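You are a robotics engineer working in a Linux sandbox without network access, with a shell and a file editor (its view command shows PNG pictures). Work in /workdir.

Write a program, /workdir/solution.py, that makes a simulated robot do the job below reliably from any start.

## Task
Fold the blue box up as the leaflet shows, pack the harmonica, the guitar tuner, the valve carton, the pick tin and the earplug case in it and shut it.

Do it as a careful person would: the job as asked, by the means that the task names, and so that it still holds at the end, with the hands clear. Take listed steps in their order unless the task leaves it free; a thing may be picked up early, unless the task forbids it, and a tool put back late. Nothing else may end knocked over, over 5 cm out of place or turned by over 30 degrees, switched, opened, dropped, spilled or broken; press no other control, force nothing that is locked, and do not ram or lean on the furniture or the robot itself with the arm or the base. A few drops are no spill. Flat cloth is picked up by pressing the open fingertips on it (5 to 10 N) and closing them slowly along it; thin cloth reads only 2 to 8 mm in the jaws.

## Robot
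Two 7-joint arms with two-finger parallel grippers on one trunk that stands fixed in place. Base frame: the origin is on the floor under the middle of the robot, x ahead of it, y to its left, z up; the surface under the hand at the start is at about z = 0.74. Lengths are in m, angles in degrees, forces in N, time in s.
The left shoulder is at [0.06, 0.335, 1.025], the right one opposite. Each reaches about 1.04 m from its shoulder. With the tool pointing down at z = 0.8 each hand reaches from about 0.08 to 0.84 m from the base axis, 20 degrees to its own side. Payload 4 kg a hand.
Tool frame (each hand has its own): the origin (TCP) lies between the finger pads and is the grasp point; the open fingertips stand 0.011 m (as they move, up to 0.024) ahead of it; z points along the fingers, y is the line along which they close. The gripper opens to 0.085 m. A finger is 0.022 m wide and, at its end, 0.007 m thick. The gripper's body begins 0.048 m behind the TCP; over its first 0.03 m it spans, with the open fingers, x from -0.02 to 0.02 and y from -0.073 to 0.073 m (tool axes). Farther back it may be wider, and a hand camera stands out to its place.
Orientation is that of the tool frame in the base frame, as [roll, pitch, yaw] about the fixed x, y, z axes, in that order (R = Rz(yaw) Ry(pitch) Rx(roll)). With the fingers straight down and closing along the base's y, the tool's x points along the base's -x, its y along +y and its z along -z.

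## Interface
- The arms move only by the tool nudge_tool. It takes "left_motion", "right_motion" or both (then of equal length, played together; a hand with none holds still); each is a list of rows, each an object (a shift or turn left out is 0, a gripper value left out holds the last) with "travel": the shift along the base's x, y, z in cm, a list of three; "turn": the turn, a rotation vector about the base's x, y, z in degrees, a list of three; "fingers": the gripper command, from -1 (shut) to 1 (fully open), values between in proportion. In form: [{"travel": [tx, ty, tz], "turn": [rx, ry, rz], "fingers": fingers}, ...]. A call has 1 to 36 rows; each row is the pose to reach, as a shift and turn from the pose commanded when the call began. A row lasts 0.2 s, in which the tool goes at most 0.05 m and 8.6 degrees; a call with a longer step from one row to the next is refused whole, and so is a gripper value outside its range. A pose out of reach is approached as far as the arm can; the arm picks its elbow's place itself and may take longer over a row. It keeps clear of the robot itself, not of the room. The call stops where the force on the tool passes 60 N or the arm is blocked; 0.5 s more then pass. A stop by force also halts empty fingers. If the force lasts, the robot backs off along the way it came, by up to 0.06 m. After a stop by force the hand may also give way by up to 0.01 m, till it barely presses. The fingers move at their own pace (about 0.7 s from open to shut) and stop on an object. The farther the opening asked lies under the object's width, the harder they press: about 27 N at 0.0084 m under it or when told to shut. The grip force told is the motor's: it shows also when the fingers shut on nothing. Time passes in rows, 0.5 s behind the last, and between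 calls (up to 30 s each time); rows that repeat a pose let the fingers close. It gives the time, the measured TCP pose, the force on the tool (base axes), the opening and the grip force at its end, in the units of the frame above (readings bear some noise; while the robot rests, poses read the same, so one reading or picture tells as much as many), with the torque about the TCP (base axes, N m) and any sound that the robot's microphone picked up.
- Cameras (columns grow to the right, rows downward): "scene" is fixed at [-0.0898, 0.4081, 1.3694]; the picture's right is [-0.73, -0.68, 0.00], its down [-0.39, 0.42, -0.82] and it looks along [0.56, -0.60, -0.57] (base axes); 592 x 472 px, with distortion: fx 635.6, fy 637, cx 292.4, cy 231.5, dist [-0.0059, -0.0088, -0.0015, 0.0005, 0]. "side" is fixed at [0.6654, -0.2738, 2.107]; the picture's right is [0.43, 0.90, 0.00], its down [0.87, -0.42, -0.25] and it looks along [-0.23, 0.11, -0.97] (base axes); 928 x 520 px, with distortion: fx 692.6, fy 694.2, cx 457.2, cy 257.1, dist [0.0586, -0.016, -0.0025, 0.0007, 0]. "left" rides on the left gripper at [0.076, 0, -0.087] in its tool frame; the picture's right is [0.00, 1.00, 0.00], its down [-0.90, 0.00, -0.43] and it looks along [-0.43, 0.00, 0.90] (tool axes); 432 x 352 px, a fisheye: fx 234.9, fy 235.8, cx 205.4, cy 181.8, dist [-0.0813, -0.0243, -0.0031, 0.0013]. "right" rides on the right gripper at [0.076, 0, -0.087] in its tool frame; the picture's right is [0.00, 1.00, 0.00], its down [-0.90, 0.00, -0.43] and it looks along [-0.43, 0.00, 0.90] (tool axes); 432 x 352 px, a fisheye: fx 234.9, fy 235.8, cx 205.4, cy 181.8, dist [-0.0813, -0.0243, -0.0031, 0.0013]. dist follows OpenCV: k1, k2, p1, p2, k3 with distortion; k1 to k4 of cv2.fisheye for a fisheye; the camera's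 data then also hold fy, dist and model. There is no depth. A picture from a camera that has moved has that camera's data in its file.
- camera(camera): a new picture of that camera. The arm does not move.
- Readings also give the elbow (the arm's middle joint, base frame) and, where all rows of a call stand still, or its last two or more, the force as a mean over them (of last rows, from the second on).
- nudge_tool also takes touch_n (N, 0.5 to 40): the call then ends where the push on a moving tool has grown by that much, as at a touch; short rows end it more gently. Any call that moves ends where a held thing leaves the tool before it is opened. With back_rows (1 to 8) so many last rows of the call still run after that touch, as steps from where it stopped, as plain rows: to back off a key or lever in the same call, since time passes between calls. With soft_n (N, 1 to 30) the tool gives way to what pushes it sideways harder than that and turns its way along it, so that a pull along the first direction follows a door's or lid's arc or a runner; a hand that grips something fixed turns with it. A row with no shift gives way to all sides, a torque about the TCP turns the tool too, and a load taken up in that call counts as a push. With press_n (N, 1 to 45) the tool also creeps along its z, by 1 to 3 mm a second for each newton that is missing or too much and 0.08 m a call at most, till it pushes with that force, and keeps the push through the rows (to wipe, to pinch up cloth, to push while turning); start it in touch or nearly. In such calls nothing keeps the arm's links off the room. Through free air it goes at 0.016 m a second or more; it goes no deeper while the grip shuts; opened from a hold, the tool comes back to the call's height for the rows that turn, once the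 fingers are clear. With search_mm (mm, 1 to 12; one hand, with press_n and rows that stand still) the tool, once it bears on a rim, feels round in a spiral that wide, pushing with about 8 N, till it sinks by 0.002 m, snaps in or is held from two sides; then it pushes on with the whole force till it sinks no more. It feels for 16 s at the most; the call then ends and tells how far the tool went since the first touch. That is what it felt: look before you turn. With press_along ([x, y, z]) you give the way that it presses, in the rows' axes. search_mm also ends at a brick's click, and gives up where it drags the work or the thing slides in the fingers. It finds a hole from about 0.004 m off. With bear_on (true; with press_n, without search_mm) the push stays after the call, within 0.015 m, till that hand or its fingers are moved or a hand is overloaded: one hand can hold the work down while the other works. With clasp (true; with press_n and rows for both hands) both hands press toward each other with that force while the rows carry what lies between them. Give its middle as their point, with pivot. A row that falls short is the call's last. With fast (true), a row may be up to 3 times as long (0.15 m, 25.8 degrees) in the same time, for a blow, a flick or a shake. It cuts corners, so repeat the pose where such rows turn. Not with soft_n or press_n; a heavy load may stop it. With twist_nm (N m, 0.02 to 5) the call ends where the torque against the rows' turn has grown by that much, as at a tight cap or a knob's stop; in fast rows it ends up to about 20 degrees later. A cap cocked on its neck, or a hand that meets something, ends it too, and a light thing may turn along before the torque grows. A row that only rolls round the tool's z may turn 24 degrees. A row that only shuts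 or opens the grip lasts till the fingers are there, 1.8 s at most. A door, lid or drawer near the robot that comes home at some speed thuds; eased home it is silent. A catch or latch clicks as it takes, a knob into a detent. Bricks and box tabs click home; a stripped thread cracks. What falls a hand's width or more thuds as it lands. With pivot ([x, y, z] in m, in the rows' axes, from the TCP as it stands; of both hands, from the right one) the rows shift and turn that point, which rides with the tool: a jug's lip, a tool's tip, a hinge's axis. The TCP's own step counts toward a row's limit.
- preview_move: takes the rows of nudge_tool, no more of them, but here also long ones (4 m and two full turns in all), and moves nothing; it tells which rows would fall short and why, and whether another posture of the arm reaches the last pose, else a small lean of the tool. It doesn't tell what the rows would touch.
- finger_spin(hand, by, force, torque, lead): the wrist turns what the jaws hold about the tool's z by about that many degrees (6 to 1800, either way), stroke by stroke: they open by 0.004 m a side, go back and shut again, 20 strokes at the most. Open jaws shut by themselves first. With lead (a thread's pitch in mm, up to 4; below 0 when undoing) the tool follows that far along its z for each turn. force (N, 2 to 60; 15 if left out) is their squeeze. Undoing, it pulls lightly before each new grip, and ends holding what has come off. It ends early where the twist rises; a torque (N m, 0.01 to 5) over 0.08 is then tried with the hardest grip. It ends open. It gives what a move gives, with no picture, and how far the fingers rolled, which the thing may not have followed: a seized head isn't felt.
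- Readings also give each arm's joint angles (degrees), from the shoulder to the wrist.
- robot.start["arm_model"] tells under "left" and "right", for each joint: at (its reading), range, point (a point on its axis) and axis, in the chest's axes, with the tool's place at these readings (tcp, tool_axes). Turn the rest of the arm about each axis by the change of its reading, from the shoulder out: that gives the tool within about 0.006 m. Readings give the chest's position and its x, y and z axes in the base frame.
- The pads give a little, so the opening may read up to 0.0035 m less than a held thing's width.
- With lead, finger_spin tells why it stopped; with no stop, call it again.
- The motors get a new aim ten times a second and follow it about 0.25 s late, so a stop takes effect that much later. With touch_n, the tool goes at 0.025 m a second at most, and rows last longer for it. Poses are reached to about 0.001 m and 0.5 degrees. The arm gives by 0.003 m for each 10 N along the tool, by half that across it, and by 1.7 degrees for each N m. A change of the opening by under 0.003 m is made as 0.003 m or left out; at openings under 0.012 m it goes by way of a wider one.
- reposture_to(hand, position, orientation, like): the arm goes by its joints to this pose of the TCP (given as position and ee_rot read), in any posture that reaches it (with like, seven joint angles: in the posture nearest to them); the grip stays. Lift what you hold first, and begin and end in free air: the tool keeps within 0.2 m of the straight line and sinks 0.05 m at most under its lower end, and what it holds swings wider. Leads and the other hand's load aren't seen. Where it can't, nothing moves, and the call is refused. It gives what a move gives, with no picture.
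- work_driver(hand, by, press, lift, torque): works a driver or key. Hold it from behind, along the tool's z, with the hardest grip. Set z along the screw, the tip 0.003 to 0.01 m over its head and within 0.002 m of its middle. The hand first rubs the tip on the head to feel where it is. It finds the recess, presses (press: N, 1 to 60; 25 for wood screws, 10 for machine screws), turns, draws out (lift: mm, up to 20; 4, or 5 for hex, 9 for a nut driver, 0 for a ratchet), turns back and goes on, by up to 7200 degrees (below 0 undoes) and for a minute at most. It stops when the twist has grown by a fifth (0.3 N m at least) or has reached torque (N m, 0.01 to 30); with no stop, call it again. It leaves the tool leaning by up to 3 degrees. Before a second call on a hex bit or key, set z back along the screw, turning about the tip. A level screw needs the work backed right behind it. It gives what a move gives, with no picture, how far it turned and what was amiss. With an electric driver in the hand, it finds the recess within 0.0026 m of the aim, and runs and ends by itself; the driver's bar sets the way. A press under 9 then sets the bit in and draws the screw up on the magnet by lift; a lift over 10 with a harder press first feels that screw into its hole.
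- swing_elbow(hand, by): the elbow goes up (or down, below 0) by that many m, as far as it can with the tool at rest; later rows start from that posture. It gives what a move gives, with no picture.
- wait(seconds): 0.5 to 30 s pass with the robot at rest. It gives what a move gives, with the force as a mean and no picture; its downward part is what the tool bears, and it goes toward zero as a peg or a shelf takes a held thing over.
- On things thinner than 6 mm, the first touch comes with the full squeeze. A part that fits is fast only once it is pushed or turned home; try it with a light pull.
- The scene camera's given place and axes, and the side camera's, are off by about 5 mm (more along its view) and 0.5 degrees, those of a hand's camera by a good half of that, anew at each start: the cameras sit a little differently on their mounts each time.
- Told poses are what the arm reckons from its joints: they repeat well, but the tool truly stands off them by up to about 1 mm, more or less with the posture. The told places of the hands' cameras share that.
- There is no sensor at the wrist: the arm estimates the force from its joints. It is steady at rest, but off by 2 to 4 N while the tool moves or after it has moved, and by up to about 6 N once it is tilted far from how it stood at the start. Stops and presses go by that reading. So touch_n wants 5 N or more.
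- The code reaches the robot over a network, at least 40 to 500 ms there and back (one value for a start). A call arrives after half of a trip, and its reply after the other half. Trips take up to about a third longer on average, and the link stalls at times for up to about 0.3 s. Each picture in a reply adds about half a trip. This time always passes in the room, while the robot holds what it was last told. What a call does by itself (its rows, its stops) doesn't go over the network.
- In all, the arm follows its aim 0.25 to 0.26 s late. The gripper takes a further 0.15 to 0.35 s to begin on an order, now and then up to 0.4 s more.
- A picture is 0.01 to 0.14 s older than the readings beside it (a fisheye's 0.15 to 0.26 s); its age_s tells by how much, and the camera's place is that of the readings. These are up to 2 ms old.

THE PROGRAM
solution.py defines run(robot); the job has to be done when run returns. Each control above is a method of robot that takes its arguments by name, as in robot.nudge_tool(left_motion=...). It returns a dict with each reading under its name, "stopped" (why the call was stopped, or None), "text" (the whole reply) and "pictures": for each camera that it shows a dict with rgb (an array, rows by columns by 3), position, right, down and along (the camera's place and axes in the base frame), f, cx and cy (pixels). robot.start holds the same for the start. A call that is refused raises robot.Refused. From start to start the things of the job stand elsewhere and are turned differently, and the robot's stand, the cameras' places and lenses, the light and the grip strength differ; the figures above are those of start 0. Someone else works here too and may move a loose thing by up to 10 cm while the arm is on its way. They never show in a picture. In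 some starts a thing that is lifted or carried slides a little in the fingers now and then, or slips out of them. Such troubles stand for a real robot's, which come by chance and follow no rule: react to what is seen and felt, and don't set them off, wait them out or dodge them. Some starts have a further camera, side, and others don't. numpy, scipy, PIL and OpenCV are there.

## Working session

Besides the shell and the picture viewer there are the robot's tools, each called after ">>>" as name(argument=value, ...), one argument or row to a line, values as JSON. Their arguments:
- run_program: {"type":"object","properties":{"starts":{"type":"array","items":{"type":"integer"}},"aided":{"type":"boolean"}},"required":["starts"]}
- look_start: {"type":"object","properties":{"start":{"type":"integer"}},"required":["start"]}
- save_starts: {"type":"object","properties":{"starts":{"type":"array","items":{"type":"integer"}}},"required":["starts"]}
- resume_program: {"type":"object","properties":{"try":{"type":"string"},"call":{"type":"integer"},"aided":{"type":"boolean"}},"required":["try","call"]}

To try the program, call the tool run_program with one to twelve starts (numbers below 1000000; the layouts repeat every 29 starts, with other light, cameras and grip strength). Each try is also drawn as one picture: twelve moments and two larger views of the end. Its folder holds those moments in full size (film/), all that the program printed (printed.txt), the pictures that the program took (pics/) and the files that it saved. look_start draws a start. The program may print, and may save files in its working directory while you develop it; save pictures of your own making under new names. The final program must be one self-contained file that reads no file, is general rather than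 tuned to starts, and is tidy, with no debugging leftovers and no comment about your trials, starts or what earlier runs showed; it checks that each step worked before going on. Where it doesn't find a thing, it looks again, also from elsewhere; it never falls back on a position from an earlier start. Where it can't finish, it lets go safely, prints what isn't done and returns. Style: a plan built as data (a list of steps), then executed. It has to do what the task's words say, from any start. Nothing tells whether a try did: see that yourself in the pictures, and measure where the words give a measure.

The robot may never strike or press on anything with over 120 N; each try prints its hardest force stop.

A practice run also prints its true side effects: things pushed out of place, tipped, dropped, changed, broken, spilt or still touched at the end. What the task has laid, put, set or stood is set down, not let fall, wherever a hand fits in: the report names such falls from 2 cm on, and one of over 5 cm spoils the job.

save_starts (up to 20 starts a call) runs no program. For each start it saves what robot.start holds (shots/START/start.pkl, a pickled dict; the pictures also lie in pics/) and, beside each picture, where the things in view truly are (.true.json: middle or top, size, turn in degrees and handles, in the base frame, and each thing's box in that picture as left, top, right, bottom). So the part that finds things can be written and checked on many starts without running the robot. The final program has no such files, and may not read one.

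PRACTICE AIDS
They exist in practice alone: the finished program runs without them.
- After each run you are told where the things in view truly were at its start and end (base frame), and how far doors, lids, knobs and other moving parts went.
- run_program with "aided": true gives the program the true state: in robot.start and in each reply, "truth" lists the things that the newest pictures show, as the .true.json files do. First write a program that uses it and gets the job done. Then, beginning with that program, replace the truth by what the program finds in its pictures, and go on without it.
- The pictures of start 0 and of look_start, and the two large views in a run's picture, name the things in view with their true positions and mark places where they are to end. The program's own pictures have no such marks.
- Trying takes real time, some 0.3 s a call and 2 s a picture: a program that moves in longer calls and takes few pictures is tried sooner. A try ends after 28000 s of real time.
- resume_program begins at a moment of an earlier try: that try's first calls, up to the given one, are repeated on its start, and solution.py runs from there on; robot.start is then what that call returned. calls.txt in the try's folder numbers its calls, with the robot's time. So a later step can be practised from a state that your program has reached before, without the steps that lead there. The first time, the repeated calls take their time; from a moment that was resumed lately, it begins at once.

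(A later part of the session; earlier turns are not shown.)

```bash
cd /workdir/w; sed -n 520,1020p built.py
```

```text
        rims = self.rims(frame, angles) if rims is None else rims
        canvas, eye, brown = np.zeros(np.multiply(self.blue.shape, fine), np.uint8), self.place()[0], []

        def pixels(points):
            return np.rint(((self.project(points) + 0.5) * fine - 0.5) * 16).astype(np.int32)
        for name, (axes, shift) in place_panels(frame, angles).items():
            flat = PANELS[name].outline @ axes[:, :2].T + shift
            faces = pixels(np.stack([flat, flat + axes[:, 2] * BOARD]))
            ends = np.roll(faces, -1, axis=1)
            edges = np.stack([faces[0], ends[0], ends[1], faces[1]], axis=1)
            for polygon in [faces[int((eye - shift) @ axes[:, 2] > BOARD / 2)], *edges[~CUT[name]]]:
                cv2.fillPoly(canvas, [polygon], 255, shift=4)
            brown += list(edges[rims[name]])
        if angles.get("front wall", 0) < 20:
            brown += list(pixels(frame.world(SLOTS)))
        for polygon in brown:
            cv2.fillPoly(canvas, [polygon], 0, shift=4)
        share = cv2.resize(canvas, self.blue.shape[::-1], interpolation=cv2.INTER_AREA).astype(np.float32) / 255
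        share = cv2.GaussianBlur(share, (0, 0), 0.9)
        return share / (share + np.float32(np.exp(self.mount[6])) * (1 - share))

    def misfit(self, frame, angles):
        return float(np.sum(np.square(self.drawn(frame, angles) - self.blue)[self.clear]))

    def outline_error(self, frame, angles):
        """The share of the pixels along the drawn outline that have the wrong colour."""
        drawn = self.drawn(frame, angles)
        band = self.clear & (cv2.morphologyEx(np.uint8(drawn > 0.5), cv2.MORPH_GRADIENT, np.ones((9, 9))) > 0)
        return float(np.abs(drawn - self.blue)[band].mean()) if band.sum() > 500 else 1.0


FINE = (4, 2, 1, 0.5, 0.5)  # blurs in pixels, for one round of a fit each
COARSE = (16, 12, 12, 8, 8, *FINE)


def fit_box(views, frame, angles, free=(), mounts=(), blurs=FINE):
    """Adjusts the box's place, the free creases' angles and the given mounts until drawing and pictures agree."""
    angles = dict(angles)
    steps = np.concatenate([vec(0.6, 0.6, 0.25), np.full(len(free), 1.0)] + [MOUNT_DOUBT / 3] * len(mounts))
    doubts = np.concatenate([vec(50, 50, 20), np.full(len(free), 5.0)] + [MOUNT_DOUBT] * len(mounts))
    values = np.concatenate([vec(*frame.origin[:2], frame.yaw), [angles.get(name, 0.0) for name in free], *mounts])
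    expected = np.where(np.arange(len(values)) < 3 + len(free), values, 0.0)

    def adopt(values):
        angles.update(zip(free, values[3:].tolist()))
        for k, mount in enumerate(mounts):
            mount[:] = values[3 + len(free) + 7 * k:][:7]
        return Frame((values[0], values[1], TABLE), values[2])

    for blur in blurs:
        normal, pull = np.diag(doubts ** -2), (expected - values) / doubts ** 2
        for view in views:
            rims = view.rims(adopt(values), angles)
            mask = view.clear.astype(np.float32)

            def gap(values):
                return cv2.GaussianBlur((view.drawn(adopt(values), angles, rims) - view.blue) * mask, (0, 0), blur)
            middle = gap(values)
            weight = (mask * 0.05 / (1 + np.square(middle / 0.3)) ** 2).ravel()
            slopes = np.zeros((len(values), middle.size), np.float32)
            for k, step in enumerate(np.diag(steps)):
                if k < 3 + len(free) or mounts[(k - 3 - len(free)) // 7] is view.mount:
                    slopes[k] = (gap(values + step) - gap(values - step)).ravel() / (2 * steps[k])
            normal += (slopes * weight) @ slopes.T
            pull -= slopes @ (weight * middle.ravel())
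        values = values + np.linalg.solve(normal, pull)
    return adopt(values), angles


def scan_creases(views, frame, guesses, watched):
    """The angles that suit the pictures best, found by swinging the watched creases from each first guess.

    Two creases are also swung together.
    """
    def misfit(angles):
        return sum(view.misfit(frame, angles) for view in views)
    if len(watched) == 2:
        pairs = [{**guesses[-1], **dict(zip(watched, (a, b)))} for a in range(0, 97, 12) for b in range(0, 97, 12)]
        guesses = guesses + [min(pairs, key=misfit)]
    results = []
    for angles in guesses:
        for name, (_, most) in list(watched.items())[::-1]:
            angles = min([angles] + [{**angles, name: float(a)} for a in range(0, max(most, 96) + 1, 8)], key=misfit)
        results.append(angles)
    return min(results, key=misfit)


CELL = 4.0
GRID = np.dstack(np.meshgrid(np.arange(40, 1000, CELL), np.arange(-800, 600, CELL), [TABLE], indexing="ij"))


def seen_from_above(views, images):
    """The mean of the views' images for each cell of the grid, and 0 where none sees it."""
    samples = [view.sample(image, GRID) for view, image in zip(views, images)]
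    return np.float32(sum(value * seen for value, seen in samples) / np.maximum(sum(seen for _, seen in samples), 1))


def best_cover(image, polygons, yaws):
    """The frame in which the polygons best cover what is positive on the grid, with a negative margin around them.

    The side from a polygon's last corner to its first has no margin.
    """
    best, reach = (-np.inf, None), 95
    for yaw in yaws:
        shape = np.zeros((2 * reach + 1, 2 * reach + 1), np.float32)
        corners = [np.rint((polygon @ turn(Z, yaw)[1::-1, :2].T) / CELL + reach).astype(np.int32) for polygon in polygons]
        cv2.polylines(shape, corners, False, -1.0, 13)
        for polygon in corners:
            cv2.fillPoly(shape, [polygon], 1.0)
        scores = cv2.filter2D(image, -1, shape, borderType=cv2.BORDER_CONSTANT)
        cell = np.unravel_index(np.argmax(scores), scores.shape)
        if scores[cell] > best[0]:
            best = scores[cell], Frame(GRID[cell], yaw)
    return best[1]


def search_box(views, angles, yaws):
    """The box's rough place: where its outline from above best covers what is blue on the table."""
    polygons = [(PANELS[name].corners @ axes[:, :2].T + shift)[:, :2]
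                for name, (axes, shift) in place_panels(Frame((0, 0, 0), 0), angles).items()]
    return best_cover(seen_from_above(views, [2 * view.blue - 1 for view in views]), polygons, yaws)


def near_blank(frame, cells):
    """The cells of the grid that lie on the flat blank or within so many cells of it."""
    flat = frame.local(GRID).reshape(-1, 3)[:, :2]
    blank = np.any([panel.holds(flat) for panel in PANELS.values()], axis=0).reshape(GRID.shape[:2])
    return cv2.dilate(np.uint8(blank), np.ones((2 * cells + 1, 2 * cells + 1))) > 0


def wood_hue(views, frame):
    """The table's hue around the blank, in one camera's pictures."""
    ring = near_blank(frame, 7) & ~near_blank(frame, 3)
    logs = np.vstack([value[ring & seen] for value, seen in (view.sample(view.logs, GRID) for view in views)])
    return np.median(logs[:, ::2] - logs[:, 1:2], axis=0)


def map_table(views, frame):
    """For each cell of the grid, how far it is from being bare table (0 to 1). The flat blank counts as bare."""
    bare = (seen_from_above(views, [view.wood() for view in views]) > 0.4) | near_blank(frame, 3)
    return cv2.GaussianBlur(cv2.morphologyEx(np.float32(~bare), cv2.MORPH_OPEN, np.ones((5, 5))), (0, 0), 1.0)


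LEAFLET = vec(193, 210, 265)  # its depth, half its width and its height
LEAFLET_LEAN = 27.0


def find_leaflet(obstacles):
    """The frame at the middle of the leaflet's foot, with x pointing behind it."""
    foot = vec((40, 1), (0, 1), (0, -1), (40, -1)) * (1, LEAFLET[1])
    return best_cover(obstacles - 0.5, [foot], range(-36, 37, 2))


def leaflet_gap(leaflet, points):
    """How far the points lie from the leaflet, which leans back on its stand."""
    x, y, z = leaflet.local(points).T
    outside = (np.maximum(z * sin(LEAFLET_LEAN) - x * cos(LEAFLET_LEAN), x - LEAFLET[0]), abs(y) - LEAFLET[1], z - LEAFLET[2])
    return np.linalg.norm(np.maximum(outside, 0), axis=0)


def table_end(obstacles, frame):
    """The y at which the bare table ends on the robot's right, where the wall stands."""
    row, column = np.rint((frame.world(Y * 200) - GRID[0, 0])[:2] / CELL).astype(int)
    covered = obstacles[row - 25:row + 26, :column].mean(axis=0) > 0.6
    return GRID[0, np.flatnonzero(covered).max(initial=0), 1]


def best_place(obstacles, zones, strain, present):
    """The place for the box that best keeps its zones (x0, x1, y0, y1, weight) on bare table and the strain low.

    The present place is kept if it is nearly as good.
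    """
    spots = [np.dstack(np.meshgrid(np.arange(x0, x1 + 1, 6), np.arange(y0, y1 + 1, 6), [0])).reshape(-1, 3)
             for x0, x1, y0, y1, _ in zones]
    points, weights = np.vstack(spots), np.repeat([zone[4] for zone in zones], list(map(len, spots)))

    def cost(frame):
        cells = np.rint((frame.world(points) - GRID[0, 0])[:, :2] / CELL).astype(int)
        rows, columns = np.clip(cells, 0, np.subtract(obstacles.shape, 1)).T
        return obstacles[rows, columns] @ weights + strain(frame)
    best = min((Frame((x, y, TABLE), yaw) for x in range(320, 620, 15) for y in range(-360, 0, 15)
                for yaw in range(168, 205, 6)), key=cost)
    best = min((best.moved((x, y), yaw) for x in range(-12, 13, 4) for y in range(-12, 13, 4) for yaw in (-3, 0, 3)), key=cost)
    return present if cost(present) < cost(best) + 0.8 else best


# ---------------------------------------------------------------------------- the things to pack

def grey(view):
    return view.near_hue(-0.12, 0.23, 0.15)


def red(view):
    redness, blueness = view.hue()
    return ramp(redness, 0.05, 0.3) * ramp(blueness, -0.15, 0.0)


def green(view):
    redness, blueness = view.hue()
    return ramp(redness, -0.2, -0.35) * ramp(blueness, 0.25, 0.12)


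def yellow(view):
    redness, blueness = view.hue()
    return ramp(blueness, -0.1, -0.35) * ramp(abs(redness), 0.3, 0.2)


class Thing:
    """The size is given along the tool's x, between the jaws and upward. From close by it scores `sure` at least."""

    def __init__(self, size, colour, sure):
        self.size, self.colour, self.sure = vec(*size), colour, sure


THINGS = {"guitar tuner": Thing((70, 36, 17), grey, 0.5),
          "valve carton": Thing((70, 25, 25), yellow, 0.27),
          "pick tin": Thing((41, 59, 18), red, 0.4),
          "earplug case": Thing((34, 48, 19), green, 0.4),
          "harmonica": Thing((97, 27, 19), grey, 0.35)}


def match_block(view, colour, size, around, reach, turns, cell):
    """The best place, near a frame and level with it, for the top of a block of that colour. Returns (score, frame).

    A place scores by the colour of the top, by all four edges being sharp and by bare table or card around it.
    What is out of sight or lost in glare gets the benefit of the doubt.
    """
    half, doubt = int((reach + max(size) / 2 + 12) / cell), 0.3
    steps = np.arange(-half, half + 1) * cell
    plane = np.dstack(np.meshgrid(steps, steps, [0.0]))
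    top, seen = view.sample(np.dstack([view.logs, colour(view)]), around.world(plane))
    foot = view.sample(view.logs, around.world(plane - Z * size[2]))[0]
    ground, glare = (view.sample(image, around.world(plane))[0] for image in (view.ground(), view.glare() * doubt))
    layers = (top * np.float32((1, 1, 1, 0.6)), foot, np.maximum(top[..., 3], glare), ground, glare,
              cv2.erode(np.float32(seen), np.ones((3, 3))))
    within = np.hypot(plane[..., 0], plane[..., 1]) <= reach
    best = (0.0, around)

    def total(image, window, shift):
        summed = cv2.boxFilter(image, -1, tuple(int(side / cell) | 1 for side in window), normalize=False)
        return cv2.warpAffine(summed, np.column_stack([np.eye(2), -shift[:2] / cell]), seen.shape)

    def mean(image, sight, window, shift):
        count = total(sight, window, shift)
        unseen = np.maximum(0.6 * np.prod(np.maximum(window, cell) / cell) - count, 1e-3)
        return np.maximum(total(image * sight, window, shift) + doubt * unseen, 0) / (count + unseen)

    def edges(image):
        slopes = [np.linalg.norm(cv2.Sobel(image, -1, *order, scale=1 / (8 * cell)), axis=2) for order in ((1, 0), (0, 1))]
        return [ramp(across - along, 0.02, 0.25 / cell) for across, along in (slopes, slopes[::-1])]

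    for angle in turns:
        frame, spin = around.moved((0, 0), angle), cv2.getRotationMatrix2D((half, half), float(angle), 1.0)
        top, foot, tint, ground, glare, sight = (cv2.warpAffine(layer, spin, seen.shape) for layer in layers)
        eye = frame.local(view.place()[0])
        score, margin = np.sqrt(mean(tint, sight, size[:2], np.zeros(2))), 0.0
        for axis, upper, lower in zip((X, Y), edges(top), edges(foot)):
            span = (size * (1 - axis))[:2]
            for out in (axis, -axis):
                edge = np.max([upper, lower * ((eye - plane) @ out > 0), glare], axis=0)
                score *= mean(edge, sight, 0.8 * span, out * size / 2) ** 0.5
                margin += mean(ground, sight, span + 8 * axis[:2], out * (size / 2 + 8)) / 4
        score *= np.sqrt(margin) * within
        cell_index = np.unravel_index(np.argmax(score), score.shape)
        if score[cell_index] > best[0]:
            best = float(score[cell_index]), frame.moved(plane[cell_index])
    return best


def find_thing(view, thing, around, reach):
    """Where the thing's top is, within reach of a point at that height. Returns (score, frame); 1 is sure."""
    score, rough = match_block(view, thing.colour, thing.size, Frame(around, 0), reach, range(0, 180, 6), 2.0)
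    return score / thing.sure, match_block(view, thing.colour, thing.size, rough, 5, np.arange(-6, 6.1, 1.0), 0.7)[1]


# ---------------------------------------------------------------------------- points on the folding box

LID = 153.2


def toward(angle):
    """The direction in which the back wall or the lid points when it has risen by that angle."""
    return Y * cos(angle) + Z * sin(angle)


def forward(angle):
    """The same for the front wall."""
    return Z * sin(angle) - Y * cos(angle)


def on_lid(back, lid, radius, off=0.0):
    """A point off the lid's middle plane, for given angles of the back wall and the lid."""
    return vec(0, 81.6, BOARD / 2) + 53.2 * toward(back) + radius * toward(back + lid) + off * toward(back + lid - 90)


def on_flap(back, lid, flap, radius):
    """A point on the tuck flap's outer face."""
    total = back + lid + flap
    return on_lid(back, lid, LID) + radius * toward(total) + BOARD / 2 * toward(total - 90)


def on_inner_wall(roll, radius):
    """A point on the inner wall's outer face, with the front wall upright and the roll turned in by that angle."""
    return (vec(0, -81.6, 53 + BOARD / 2) + 6.8 * forward(90 + roll / 2) + radius * forward(90 + roll)
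            + BOARD / 2 * forward(roll))


def tip_drop(axes):
    """How far the closed fingers' lowest corner lies under the middle of their tip."""
    return FINGER_HALF_WIDTH * abs(axes[2, 0]) + 4.0 * abs(axes[2, 1])


def corner_offset(axes, out):
    """From the closed fingers' lower edge that faces against `out` to the middle of their tip."""
    return out * FINGER_HALF_WIDTH * abs(axes[:, 0] @ out) + Z * tip_drop(axes)


def corner_pose(point, axes, out):
    """The pose that has that edge of the fingers at the point."""
    return point + corner_offset(axes, out), axes


def jaws(outer, inner):
    """The waypoint that has the two fingertips at these points of the box's middle plane."""
    across = inner - outer
    return (outer + inner) / 2, upright(-X, (0, -np.degrees(np.arctan2(across[2], across[1])))), np.linalg.norm(across)


# ---------------------------------------------------------------------------- moving about the box

SAFE_HEIGHT = 110.0
OVER_LID = 265.0
HOME = {LEFT: (vec(460, 200, 1040), upright(-Y), (-15, 28, -45, 82, 20, 76, 60)),
        RIGHT: (vec(460, -230, 1040), upright(Y), (-20, 28, -50, 85, 22, 76, 60))}
LOOKOUT = {LEFT: (vec(10, -210, 200), upright(-X, (0, -25))), RIGHT: (vec(10, 70, 220), upright(-X))}
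RIGHT_ASIDE = vec(10, 270, 250), upright(-X)
HELD_BY_ROLL = dict.fromkeys(("front wall", "wall top", "inner wall", "near side", "far side", "near front ear",
                              "far front ear"), 89.5)


class Bench:
    """The two hands, working in the box frame, and what is known of the box."""

    def __init__(self, robot):
        self.rig = Rig(robot)
        self.arms = self.rig.arms
        self.box = Frame((0, 0, TABLE), 0)
        self.angles = {}
        self.views = []

    def tip(self, hand):
        return self.box.local(self.arms[hand].tip)

    def aim(self, hand):
        return self.box.local(self.arms[hand].aim_tip)

    def axes(self, hand):
        return self.box.axes.T @ self.arms[hand].aim_axes

    def force(self, hand):
        return self.arms[hand].force @ self.box.axes

    def give(self, hand, force):
        return self.arms[hand].give(self.box.axes @ force) @ self.box.axes

    def angle(self, crease):
        return self.angles.get(crease, 0.0)

    def reachable(self, hand, tips, axes, about=None):
        about = None if about is None else self.box.axes @ about
        return self.box.axes.T @ self.arms[hand].within_reach(self.box.world(tips), self.box.axes @ axes, about)

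    def attempt(self, paths, step=45.0, **options):
        """Plays paths given in the box frame. Returns why the motion stopped early, or None."""
        def placed(tip, axes=None, opening=None):
            return (None if tip is None else self.box.world(tip),
                    None if axes is None else self.box.axes @ axes, opening)
        return self.rig.move({hand: [placed(*w) for w in path] for hand, path in paths.items()}, step, **options)

    def go(self, hand, path, step=45.0):
        stopped = self.attempt({hand: path}, step)
        if stopped:
            raise Failed(f"the {hand} hand was stopped: {stopped}")

    def over(self, hand, tip, axes, opening=0.0, height=SAFE_HEIGHT):
        """A path that rises, crosses above the box and comes down to the given pose."""
        poses = []
        for spot, tool in ((self.tip(hand), self.axes(hand)), (tip, axes)):
            spot = vec(spot[0], spot[1], max(spot[2], height))
            poses.append((spot, self.reachable(hand, spot, tool)))
        middle, tool = self.arms[hand].halfway(*((self.box.world(s), self.box.axes @ t) for s, t in poses))
        ease_off = [(self.tip(hand),)] * 2 if np.linalg.norm(self.tip(hand) - self.aim(hand)) > 4 else []
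        return ease_off + [poses[0], (self.box.local(middle), self.box.axes.T @ tool, opening), poses[1], (tip, axes)]

    def hover(self, hand, tip, axes, opening=0.0, height=SAFE_HEIGHT):
        self.go(hand, self.over(hand, tip, self.reachable(hand, tip, axes), opening, height))

    # -- looking

    def view_of(self, hand, target, x_axis, height, opening=0.0):
        tip, axes = self.arms[hand].viewpoint(self.box.world(target), self.box.axes @ x_axis, height)
        self.hover(hand, self.box.local(tip), self.box.axes.T @ axes, opening)
        return self.rig.view(hand)

    def go_home(self, hand):
        self.attempt({hand: [(vec(*self.tip(hand)[:2], HOME[hand][0][2] - TABLE),)]})
        self.rig.reposture(hand, *HOME[hand])

    def stand_back(self):
        """Lets go and takes both hands off the box, to where their cameras see all of it."""
        for hand, arm in self.arms.items():
            if arm.opening > arm.aim_opening + 1.5:
                self.attempt({hand: [(self.tip(hand), None, min(arm.opening + 30, FULL_OPENING))] * 4})
        for hand, arm in self.arms.items():
            tip, axes = LOOKOUT[hand]
            height = 160 if self.angle("back wall") > 10 else SAFE_HEIGHT
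            if hand == RIGHT and self.angle("back wall") > 10:
                tip, height = vec(*tip[:2], OVER_LID), OVER_LID
            for _ in range(3):
                stopped = self.attempt({hand: self.over(hand, tip, self.reachable(hand, tip, axes), 0.0, height)})
                if arm.is_twisted():
                    self.go_home(hand)
                elif not stopped:
                    break

    def inspect(self, watched, implied):
        """Measures the box's place and all its folds anew.

        The watched creases may stand at any angle. The implied ones have their given angles if the step has worked.
        """
        hoped = {**self.angles, **implied, **{name: np.mean(bounds) for name, bounds in watched.items()}}
        guesses = [hoped, self.angles] if implied else [hoped]
        held = HELD_BY_ROLL if self.angle("front wall") > 80 and self.angle("wall top") > 70 else {}
        for _ in range(3):
            self.stand_back()
            self.views = [self.rig.view(hand) for hand in HANDS]
            box, fits = self.box, []
            for blurs in (FINE, COARSE, COARSE):
                if len(fits) == 2:
                    box = search_box(self.views, fits[0][2], self.box.yaw + np.arange(-40, 41, 4))
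                angles = {**scan_creases(self.views, box, guesses, watched), **held}
                box, angles = fit_box(self.views, box, angles, [name for name in angles if name not in held], blurs=blurs)
                fits.append((max(view.outline_error(box, angles) for view in self.views), box, angles))
                again = scan_creases(self.views, box, [angles], watched)
                if fits[-1][0] < 0.16 and all(abs(again[name] - angles[name]) < 12 for name in watched):
                    break
            error, box, angles = min(fits, key=lambda fit: fit[0])
            if error < 0.3:
                self.box, self.angles = box, angles
                return
        raise Failed("the pictures do not show the box as expected")

    # -- pressing

    def above_floor(self, hand, spot, lean):
        axes = self.reachable(hand, vec(*spot, BOARD), upright(-X, lean))
        self.go(hand, self.over(hand, vec(*spot, BOARD + 8 + tip_drop(axes)), axes))

    def bear(self, hand, force):
        """Presses the fingertips down on the card under them."""
        idle, tip = self.force(hand)[2], self.aim(hand)
        tip[2] = BOARD + tip_drop(self.axes(hand))
        give = self.give(hand, Z)
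        force = min(force, 29.0 / np.linalg.norm(give))
        self.go(hand, [(tip,), (tip - give * force,)], step=6)
        if self.force(hand)[2] - idle < 0.6 * force:
            raise Failed("nothing bears the hand")

    def take_places(self, worker, pose, spot, lean, force=40.0):
        """Brings the worker to its pose and has the other hand hold the card down at the spot."""
        for hand in (RIGHT, LEFT):
            if hand == worker:
                self.go(hand, self.over(hand, *pose))
            else:
                self.above_floor(hand, spot, lean)
        self.bear(OTHER[worker], force)

    def push_through(self, hand, points, axes, out, step):
        self.go(hand, [corner_pose(point, axes, out) for point in points], step)

    def press_edge(self, hand, edge, out, force):
        """Sets the fingertip on the table right by a panel's cut edge and pushes against that edge hard enough.

        The fingertip sticks to the table, and slides up to the edge only as its weight is slowly taken off.
        Returns how far the aim then lies from the edge, and the force that the idle arm reads.
        """
        spot = edge + corner_offset(self.axes(hand), out)
        self.go(hand, [(spot + out * 7 + Z * 3,)], step=15)
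        idle = self.force(hand)
        down, inward = -self.give(hand, Z), -self.give(hand, out)
        approach = [spot + out * 2.5 + Z * 1.5] * 2 + [spot + out * 1.5 + down * 7] * 2
        push = [spot - out * 2 + inward * force + down * weight for weight in (7, 5.5, 4, 3, 2, 2)]
        self.go(hand, [(point,) for point in approach + push], step=4)
        for _ in range(4):
            missing = force - (self.force(hand) - idle) @ out
            if missing < 2.0:
                break
            self.go(hand, [(self.aim(hand) + (inward - out * 0.2) * missing,)], step=5)
        return self.aim(hand) - down * 2 - spot, idle
```

```bash
cd /workdir/w; sed -n 1020,1300p built.py
```

```text
# ---------------------------------------------------------------------------- folding

# crease: the middle of the crease on the table, the way its panel lies, the panel's length, the pushing tool's heading
FLAPS = {"near side": (vec(96.6, 0, 0), X, 53.0, X), "far side": (vec(-96.6, 0, 0), -X, 53.0, X),
         "near wing": (vec(92, 226, 0), X, 44.5, -X), "far wing": (vec(-92, 226, 0), -X, 44.5, -X),
         "flap": (vec(0, 288, 0), Y, 44.5, Y)}
# The pictures that calibrate a camera: the y looked at, the tool's heading and the camera's height.
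SURVEY = {RIGHT: ((0, Y, 260), (70, X, 330), (200, -Y, 330), (70, -X, 330)),
          LEFT: ((-60, X, 330), (-80, Y, 240), (-120, -Y, 300), (-60, -X, 330))}
EASY_PLACE = vec(470, -150)
FRONT_TOOL = upright(Y, (0, -2))
FRONT_HOLD = (0, 30), (0, 25)


class Folder(Bench):
    def __init__(self, robot):
        super().__init__(robot)
        self.obstacles = self.leaflet = None

    def survey(self):
        """Finds the blank, calibrates both hand cameras on it and maps the table around it."""
        for hand, pose in HOME.items():
            self.rig.reposture(hand, *pose)
        glances = []
        for spot in ((500, -250), (420, -120), (600, -300), (400, -330)):
            glances.append(self.view_of(RIGHT, vec(*spot, 0), Y, 400))
            box = fit_box(glances, search_box(glances, {}, range(0, 360, 6)), {})[0]
            if glances[-1].outline_error(box, {}) < 0.25:
                break
        else:
            raise Failed("the blank is not in sight")
        self.box = box
        seen = {}
        for hand in (RIGHT, LEFT):
            seen[hand] = [self.view_of(hand, vec(0, y, 0), heading, height) for y, heading, height in SURVEY[hand]]
            self.rig.wood_hues[hand][:] = wood_hue(seen[hand], self.box)
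            if hand == RIGHT:
                self.hover(RIGHT, *RIGHT_ASIDE)
        views = seen[RIGHT] + seen[LEFT]
        self.box = fit_box(views, self.box, {}, mounts=list(self.rig.mounts.values()), blurs=(4, 2, 1, 1, 0.5, 0.5))[0]
        self.obstacles = map_table(glances + views, self.box)
        self.leaflet = find_leaflet(self.obstacles)
        self.rig.wall = table_end(self.obstacles, self.box)

    def roomy_place(self, zones, reaches):
        """Where the zones lie on bare table and the hands reach their poses (hand, tip, lean) with ease."""
        poses = [(self.arms[hand], vec(*tip), upright(X, lean)) for hand, tip, lean in reaches]

        def strain(frame):
            short = [arm.overreach(frame.world(tip), frame.axes @ axes) for arm, tip, axes in poses]
            return np.sum(np.square(vec(*(frame.origin[:2] - EASY_PLACE) / 70, (frame.yaw - 182) / 6, *vec(*short) / 9)))
        return best_place(self.obstacles, zones, strain, self.box)

    def slide(self, zones, reaches):
        """Takes the box by its near side and slides it to where the hands have room."""
        goal = self.roomy_place(zones, reaches)
        shift, yaw = self.box.local(goal.origin), wrap(goal.yaw - self.box.yaw)
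        if np.linalg.norm(shift) < 5 and abs(yaw) < 1.5:
            return
        grip = vec(96.6, 0, 24)
        parts = np.linspace(0, 1, 3 + int(abs(yaw) / 3))
        tips = [turn(Z, yaw * part) @ grip + shift * part for part in parts]
        axes = self.reachable(RIGHT, tips, upright(-Y), about=X)
        self.go(RIGHT, self.over(RIGHT, grip, axes, opening=44.0))
        self.go(RIGHT, [(None, None, 0.0)] * 4)
        self.go(RIGHT, [(tip, turn(Z, yaw * part) @ axes) for tip, part in zip(tips, parts)], step=10)
        self.box = goal
        self.go(RIGHT, [(None, None, 24.0)] * 3)

    def set_crease(self, hand, crease, axes):
        """Lifts a flat panel a little by friction on its cut edge, so that the finger can then get under that edge.

        The holding hand leans against the push. As far as it yields, the card has moved with it.
        """
        hinge, out, length, _ = FLAPS[crease]
        holder, held = OTHER[hand], self.tip(OTHER[hand])

        def press(force):
            self.box = self.box.moved(self.tip(holder) - held)
            return self.press_edge(hand, hinge + out * length, out, force)
        self.go(holder, [(self.aim(holder) + self.give(holder, out * 8),)])
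        for _ in range(4):
            strain, idle = press(16.0)
            arc = [hinge + length * (out * cos(a) + Z * sin(a)) + strain for a in (8, 16, 24, 32)]
            self.push_through(hand, arc, axes, out, 9)
            lifted = (self.force(hand) - idle) @ out > 4.0
            self.go(hand, [(self.tip(hand) + out * 18,)])
            if lifted:
                break
        return press(8.0)[0]

    def fold_panel(self, crease, hand, hold, angle, seconds):
        """Folds a panel up from the table to the angle and keeps it there, for the crease to take it."""
        hinge, out, length, heading = FLAPS[crease]
        camera = self.box.world(hinge + out * length + heading * CAMERA_FROM_TIP[0])
        if np.linalg.norm((camera - self.arms[OTHER[hand]].shoulder)[:2]) < SHOULDER_ROOM:
            heading = -heading
        stroke = [hinge + out * (length + 22), hinge + Z * length, hinge - out * 30]
        axes, start = self.reachable(hand, stroke, upright(heading, out[:2] * 2), about=out), self.angle(crease)
        self.take_places(hand, corner_pose(hinge + out * (length + 7) + Z * 8, axes, out), *hold)
        strain = self.set_crease(hand, crease, axes) if start < 18 else -3 * out
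        lift = [hinge + length * (out * cos(a) + Z * (sin(a) - sin(10))) + strain * np.interp(a, (25, 60), (1, 0.4))
                for a in (15, 22, 30, 40, 50, 60) if a > min(start - 12, 55)]
        over = [hinge + Z * BOARD / 2 + (length - 12) * (out * cos(a) + Z * sin(a))
                + (BOARD / 2 - 3.5) * (out * sin(a) - Z * cos(a)) for a in np.linspace(90, angle, 6)]
        self.push_through(hand, lift, axes, out, 7)
        self.push_through(hand, over, axes, out, 10)
        self.rig.wait(seconds)
        self.push_through(hand, over[-2::-2] + [hinge + out * 20 + Z * (length + 10)], axes, out, 20)

    def fold_ear(self, sx, sy, hand, hold):
        """Swings an ear of a standing side wall inward.

        At first only the fingertip may touch it, low down: else the wall leans in and the ear digs into the floor.
        """
        hinge, angle = vec(96.6 * sx, 78.2 * sy, 0), 152

        def pose(a, clear=0.0):
            along, normal = vec(-sx * sin(a), sy * cos(a), 0), vec(sx * cos(a), sy * sin(a), 0)
            facing = turn(Z, sx * sy * np.interp(a, (0, 50, 110), (0, 50, 0))) @ X * sx
            point = hinge + along * np.interp(a, (50, 100), (47, 38)) + Z * np.interp(a, (50, 90), (9, 22))
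            axes = upright(-facing, facing[:2] * np.interp(a, (50, 90), (7, 0)))
            axes = self.reachable(hand, point + normal * (12 + clear), axes)
            half = FINGER_HALF_WIDTH * abs(axes[:, 0] @ normal) + FINGER_THICKNESS * abs(axes[:, 1] @ normal)
            return point + normal * (BOARD / 2 + half + clear), axes
        self.take_places(hand, pose(0, 22), *hold)
        self.go(hand, [pose(a) for a in np.linspace(0, angle, 16)], step=14)
        self.rig.wait(8)
        self.go(hand, [pose(a) for a in (130, 110, 90)] + [pose(90, 18), (pose(90, 18)[0] + Z * 55,)], step=25)

    def right_side(self, sx, hand, hold):
        """Pushes a side wall upright again, which folding its ears has bent outward."""
        points = [vec(x * sx, 0, 32) for x in (122, 104, 94, 108)]
        axes = self.reachable(hand, [points[0] + X * sx * 11, points[2]], upright(X), about=X)
        clear, near, pressed, eased = (corner_pose(point, axes, X * sx) for point in points)
        self.take_places(hand, clear, *hold)
        self.go(hand, [near])
        self.go(hand, [pressed] * 6 + [eased], step=6)

    def push_front(self, points, step):
        self.push_through(LEFT, [vec(0, y, z) for y, z in points], FRONT_TOOL, -Y, step)

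    def crease_roll(self):
        """Folds the inner wall back over the flat front wall, so that it stays standing."""
        hinge, length = vec(0, -138.5, 0), 54.0
        self.take_places(LEFT, corner_pose(hinge - Y * (length + 7) + Z * 8, FRONT_TOOL, -Y), *FRONT_HOLD)
        if self.angle("inner wall") + self.angle("wall top") < 18:
            strain, _ = self.press_edge(LEFT, hinge - Y * length, -Y, 14.0)
            self.push_through(LEFT, [hinge + length * forward(a) + strain for a in range(4, 53, 4)], FRONT_TOOL, -Y, 4.5)
            self.go(LEFT, [(self.tip(LEFT) - Y * 32,)], step=25)
        self.push_front([(-197.5, 2)], 25)
        self.push_front([(-185, 3), (-177, 15), (-169, 22), (-162, 25)], 8)
        self.push_front([(-153, 20), (-146, 12)], 6)
        for point in ((-137, 12), (-131, 22), (-126, 25), (-122, 19), (-120, 6)):
            self.push_front([point], 5)
        self.rig.wait(8)
        self.push_front([(-128, 18), (-138, 22), (-152, 20)], 12)

    def raise_front(self):
        """Folds the front wall up by its rolled edge."""
        hinge, length = vec(0, -81.6, 0), 58.5
        self.take_places(LEFT, corner_pose(hinge - Y * (length + 14) + Z * 8, FRONT_TOOL, -Y), *FRONT_HOLD)
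        strain, _ = self.press_edge(LEFT, hinge - Y * length, -Y, 11.0)
        for part in ((5, 12, 20), (30, 45), (60, 78)):
            arc = [hinge + np.interp(a, (0, 50), (length, 53)) * forward(a) - Z * np.interp(a, (55, 80), (0, 10))
                   + strain * np.interp(a, (20, 60, 80), (1, 0.3, 0)) for a in part]
            self.push_through(LEFT, arc, FRONT_TOOL, -Y, 6)
        self.rig.wait(6)
        self.push_front([(-140, 30)], 15)

    def roll_front(self):
        """Pinches the inner wall down over the ears, then presses the roll until its tabs click into the floor."""
        hinge, wide = vec(0, -81.6, BOARD / 2), FULL_OPENING * toward(45)
        start = hinge + 50 * forward(np.clip(self.angle("front wall") - 18, 8, 35))
        back = start + 35 * forward(45)
        self.take_places(LEFT, jaws(back, back + wide), *FRONT_HOLD)
        self.go(LEFT, [jaws(start, start + wide)], step=15)
        self.go(LEFT, [jaws(outer, outer + wide) for outer in (hinge + 38 * forward(a) for a in (45, 60, 75, 88))], step=10)
        for height, roll in ((40, 85), (40, 100), (38, 120), (32, 145), (26, 165)):
            self.go(LEFT, [jaws(vec(0, -82.5, height), on_inner_wall(roll, 32))], step=8)
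        self.go(LEFT, [(vec(0, -78, 24), upright(-X), 0.0)] * 4, step=8)
        self.rig.wait(6)
        self.go(RIGHT, [(self.tip(RIGHT) + Z * 90,), (vec(68, 0, 95), upright(Y, (0, 32))), (vec(68, -75, 80),)])
        ridge = self.tip(LEFT)[:2] + (70, -2.5)
        self.go(RIGHT, [(vec(*ridge, 72),), (vec(*ridge, 62),)], step=4)
        self.press_roll()
        self.go(RIGHT, [(self.tip(RIGHT) + Z * 20,), (vec(40, 40, 120),)])
        self.go(LEFT, [(self.tip(LEFT), None, FULL_OPENING)] * 4)

    def press_roll(self):
        """Keeps both hands pressing the roll down until its tabs have clicked, and a while longer to flatten its top."""
        pushes, patience = ((RIGHT, vec(0, 1, 5.5), 46), (LEFT, vec(0, 0, 3), 22)), 10
        self.rig.sounds.clear()
        for _ in range(36):
            lower = {hand: [(self.aim(hand) - self.give(hand, push),)] for hand, push, limit in pushes
                     if self.force(hand)[2] < limit}
            if "click" in " ".join(self.rig.sounds):
                patience = min(patience, 4)
            if not lower:
                self.rig.wait(2)
                patience -= 1
            if not patience or lower and self.attempt(lower, step=3):
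                break

    def raise_back(self):
        """Takes the lid by its flap and swings it up, so that the back wall's crease is set."""
        def pose(back, flap, radius=20):
            return on_lid(back, 0, LID) + radius * toward(back + flap), upright(-X, (0, 90 - back - flap))
        start = self.angle("back wall")
        crease = on_lid(start, 0, LID) + Z * 18.4
        self.hover(RIGHT, crease + vec(0, 18, 80), upright(-X), opening=62.0)
        self.above_floor(LEFT, (-20, 35), (0, -42))
        self.bear(LEFT, 20)
        self.go(RIGHT, [(crease + Y * 18,)])
        self.go(RIGHT, [(crease + Y * (w / 2 - w / 7), None, w) for w in (50, 40, 30, 20, 10, 0, 0, 0)])
        rising = {a: pose(a, np.interp(a, (0, 45, 90), (90, 58, 42))) for a in (10, 20, 30, 45, 55, 65, 75, 82, 88)}
        self.go(RIGHT, [waypoint for a, waypoint in rising.items() if min(start, 44) < a <= 55], step=15)
        self.attempt({RIGHT: [waypoint for a, waypoint in rising.items() if a > 55]}, step=15)
        self.rig.wait(15)
        self.go(RIGHT, [pose(a, 46) for a in (75, 60, 45)], step=20)
        self.go(RIGHT, [(None, None, 30.0)])
        self.go(RIGHT, [pose(45, 46, 70)])

    def tip_lid(self):
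        """With the left hand against the front wall, the right one pushes the lid over until it is two thirds shut."""
        def behind_lid(back, lid, clear=0.0):
            lean = np.interp(back + lid, (40, 75), (20, 0))
            if back + lid < 90:
                spot = on_lid(back, lid, LID) + Y * BOARD / 2 - toward(90 - lean) * 22
            else:
                spot = on_lid(back, lid, LID - 22, BOARD / 2)
            return spot + toward(-lean) * (FINGER_HALF_WIDTH + clear), upright(Y, (0, lean))
        back, lid = self.angle("back wall"), self.angle("lid")
        self.go(LEFT, self.over(LEFT, vec(0, -108, 42), upright(-X, (0, -52))) + [(vec(0, -87.5, 42),)])
        self.go(RIGHT, self.over(RIGHT, *behind_lid(back, lid, 32), height=OVER_LID))
        rising = [behind_lid(angle, max(lid, 12)) for angle in (50, 60, 77, 90) if angle > back]
        self.go(RIGHT, rising + [behind_lid(90, angle) for angle in (20, 30, 45, 58) if angle > min(lid, 50)], step=12)

    def tuck_flap(self, lid):
        """With the right hand behind the back wall, the left bends the flap in and leads it behind the front wall."""
        def before_flap(lid, flap, clear=0.0):
            return on_flap(89, lid, flap, 26) + toward(lid + flap - 1) * clear + vec(0, -4, 3), upright(-X, (0, -35))
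        if lid < 62:
            self.tip_lid()
            self.go(LEFT, [(vec(0, -140, 55),), (vec(0, -140, 150),), before_flap(58, 46, 20)])
            self.go(LEFT, [before_flap(58, 46), before_flap(60, 62)], step=6)
        else:
            self.hover(LEFT, vec(0, -125, 90), upright(-X, (0, -35)))
        self.go(RIGHT, [(self.aim(RIGHT) + vec(0, 8, 14),)] + self.over(RIGHT, vec(0, 115, 42), upright(Y), height=130))
        self.go(RIGHT, [(vec(0, 91.5, 42),)], step=6)
        tuck = ((61, 75), (62, 90), (65, 104), (72, 106), (79, 103))
        self.go(LEFT, [before_flap(max(angle, lid), flap) for angle, flap in tuck], step=5)
        self.go(RIGHT, [(vec(0, 99, 42),), (vec(0, 99, 75),)], step=20)

    def shut(self):
        """Tucks the flap in and presses the lid home. The lid would spring open, so one hand always holds it."""
        lid = self.angle("back wall") + self.angle("lid") - 90
        if lid < 80:
            self.tuck_flap(lid)
        self.go(RIGHT, self.over(RIGHT, vec(0, 10, 82), upright(Y), height=95))
        self.attempt({RIGHT: [(vec(0, 10, z),) for z in (78, 75, 72, 69)],
                      LEFT: [(self.aim(LEFT) - Y * back,) for back in (0, 0, 2, 4)]})
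        self.go(LEFT, [(self.aim(LEFT) + vec(0, -30, 4),)], step=8)
        if self.attempt({RIGHT: [(vec(0, 8, 59),)]}, step=3, touch_n=18):
            raise Failed("the lid does not go down")
        self.go(RIGHT, [(vec(0, 7, 54.5),)], step=3)
        self.rig.wait(25)
        self.go(RIGHT, [(vec(0, 7, 62),), (vec(0, 7, 80),)], step=6)


# ---------------------------------------------------------------------------- packing

# thing: its place on the box's floor and the tool's heading there
PLACES = {"guitar tuner": ((-23, -18), Y), "valve carton": ((22.5, -18), Y), "pick tin": ((61, -3), -X),
          "earplug case": ((-63, -3), -X), "harmonica": ((0, 49), -X)}
# Where on the table to look, and the tool's heading in the base frame for it.
SEARCH = (((480, 90), -Y), ((480, 250), Y), ((640, 150), X), ((340, 170), -Y), ((500, -60), Y), ((480, 300), -Y),
          ((620, 0), X), ((340, 0), -Y))
GRIP_HEIGHT = 4.0
CARRY_HEIGHT = 74.0
```

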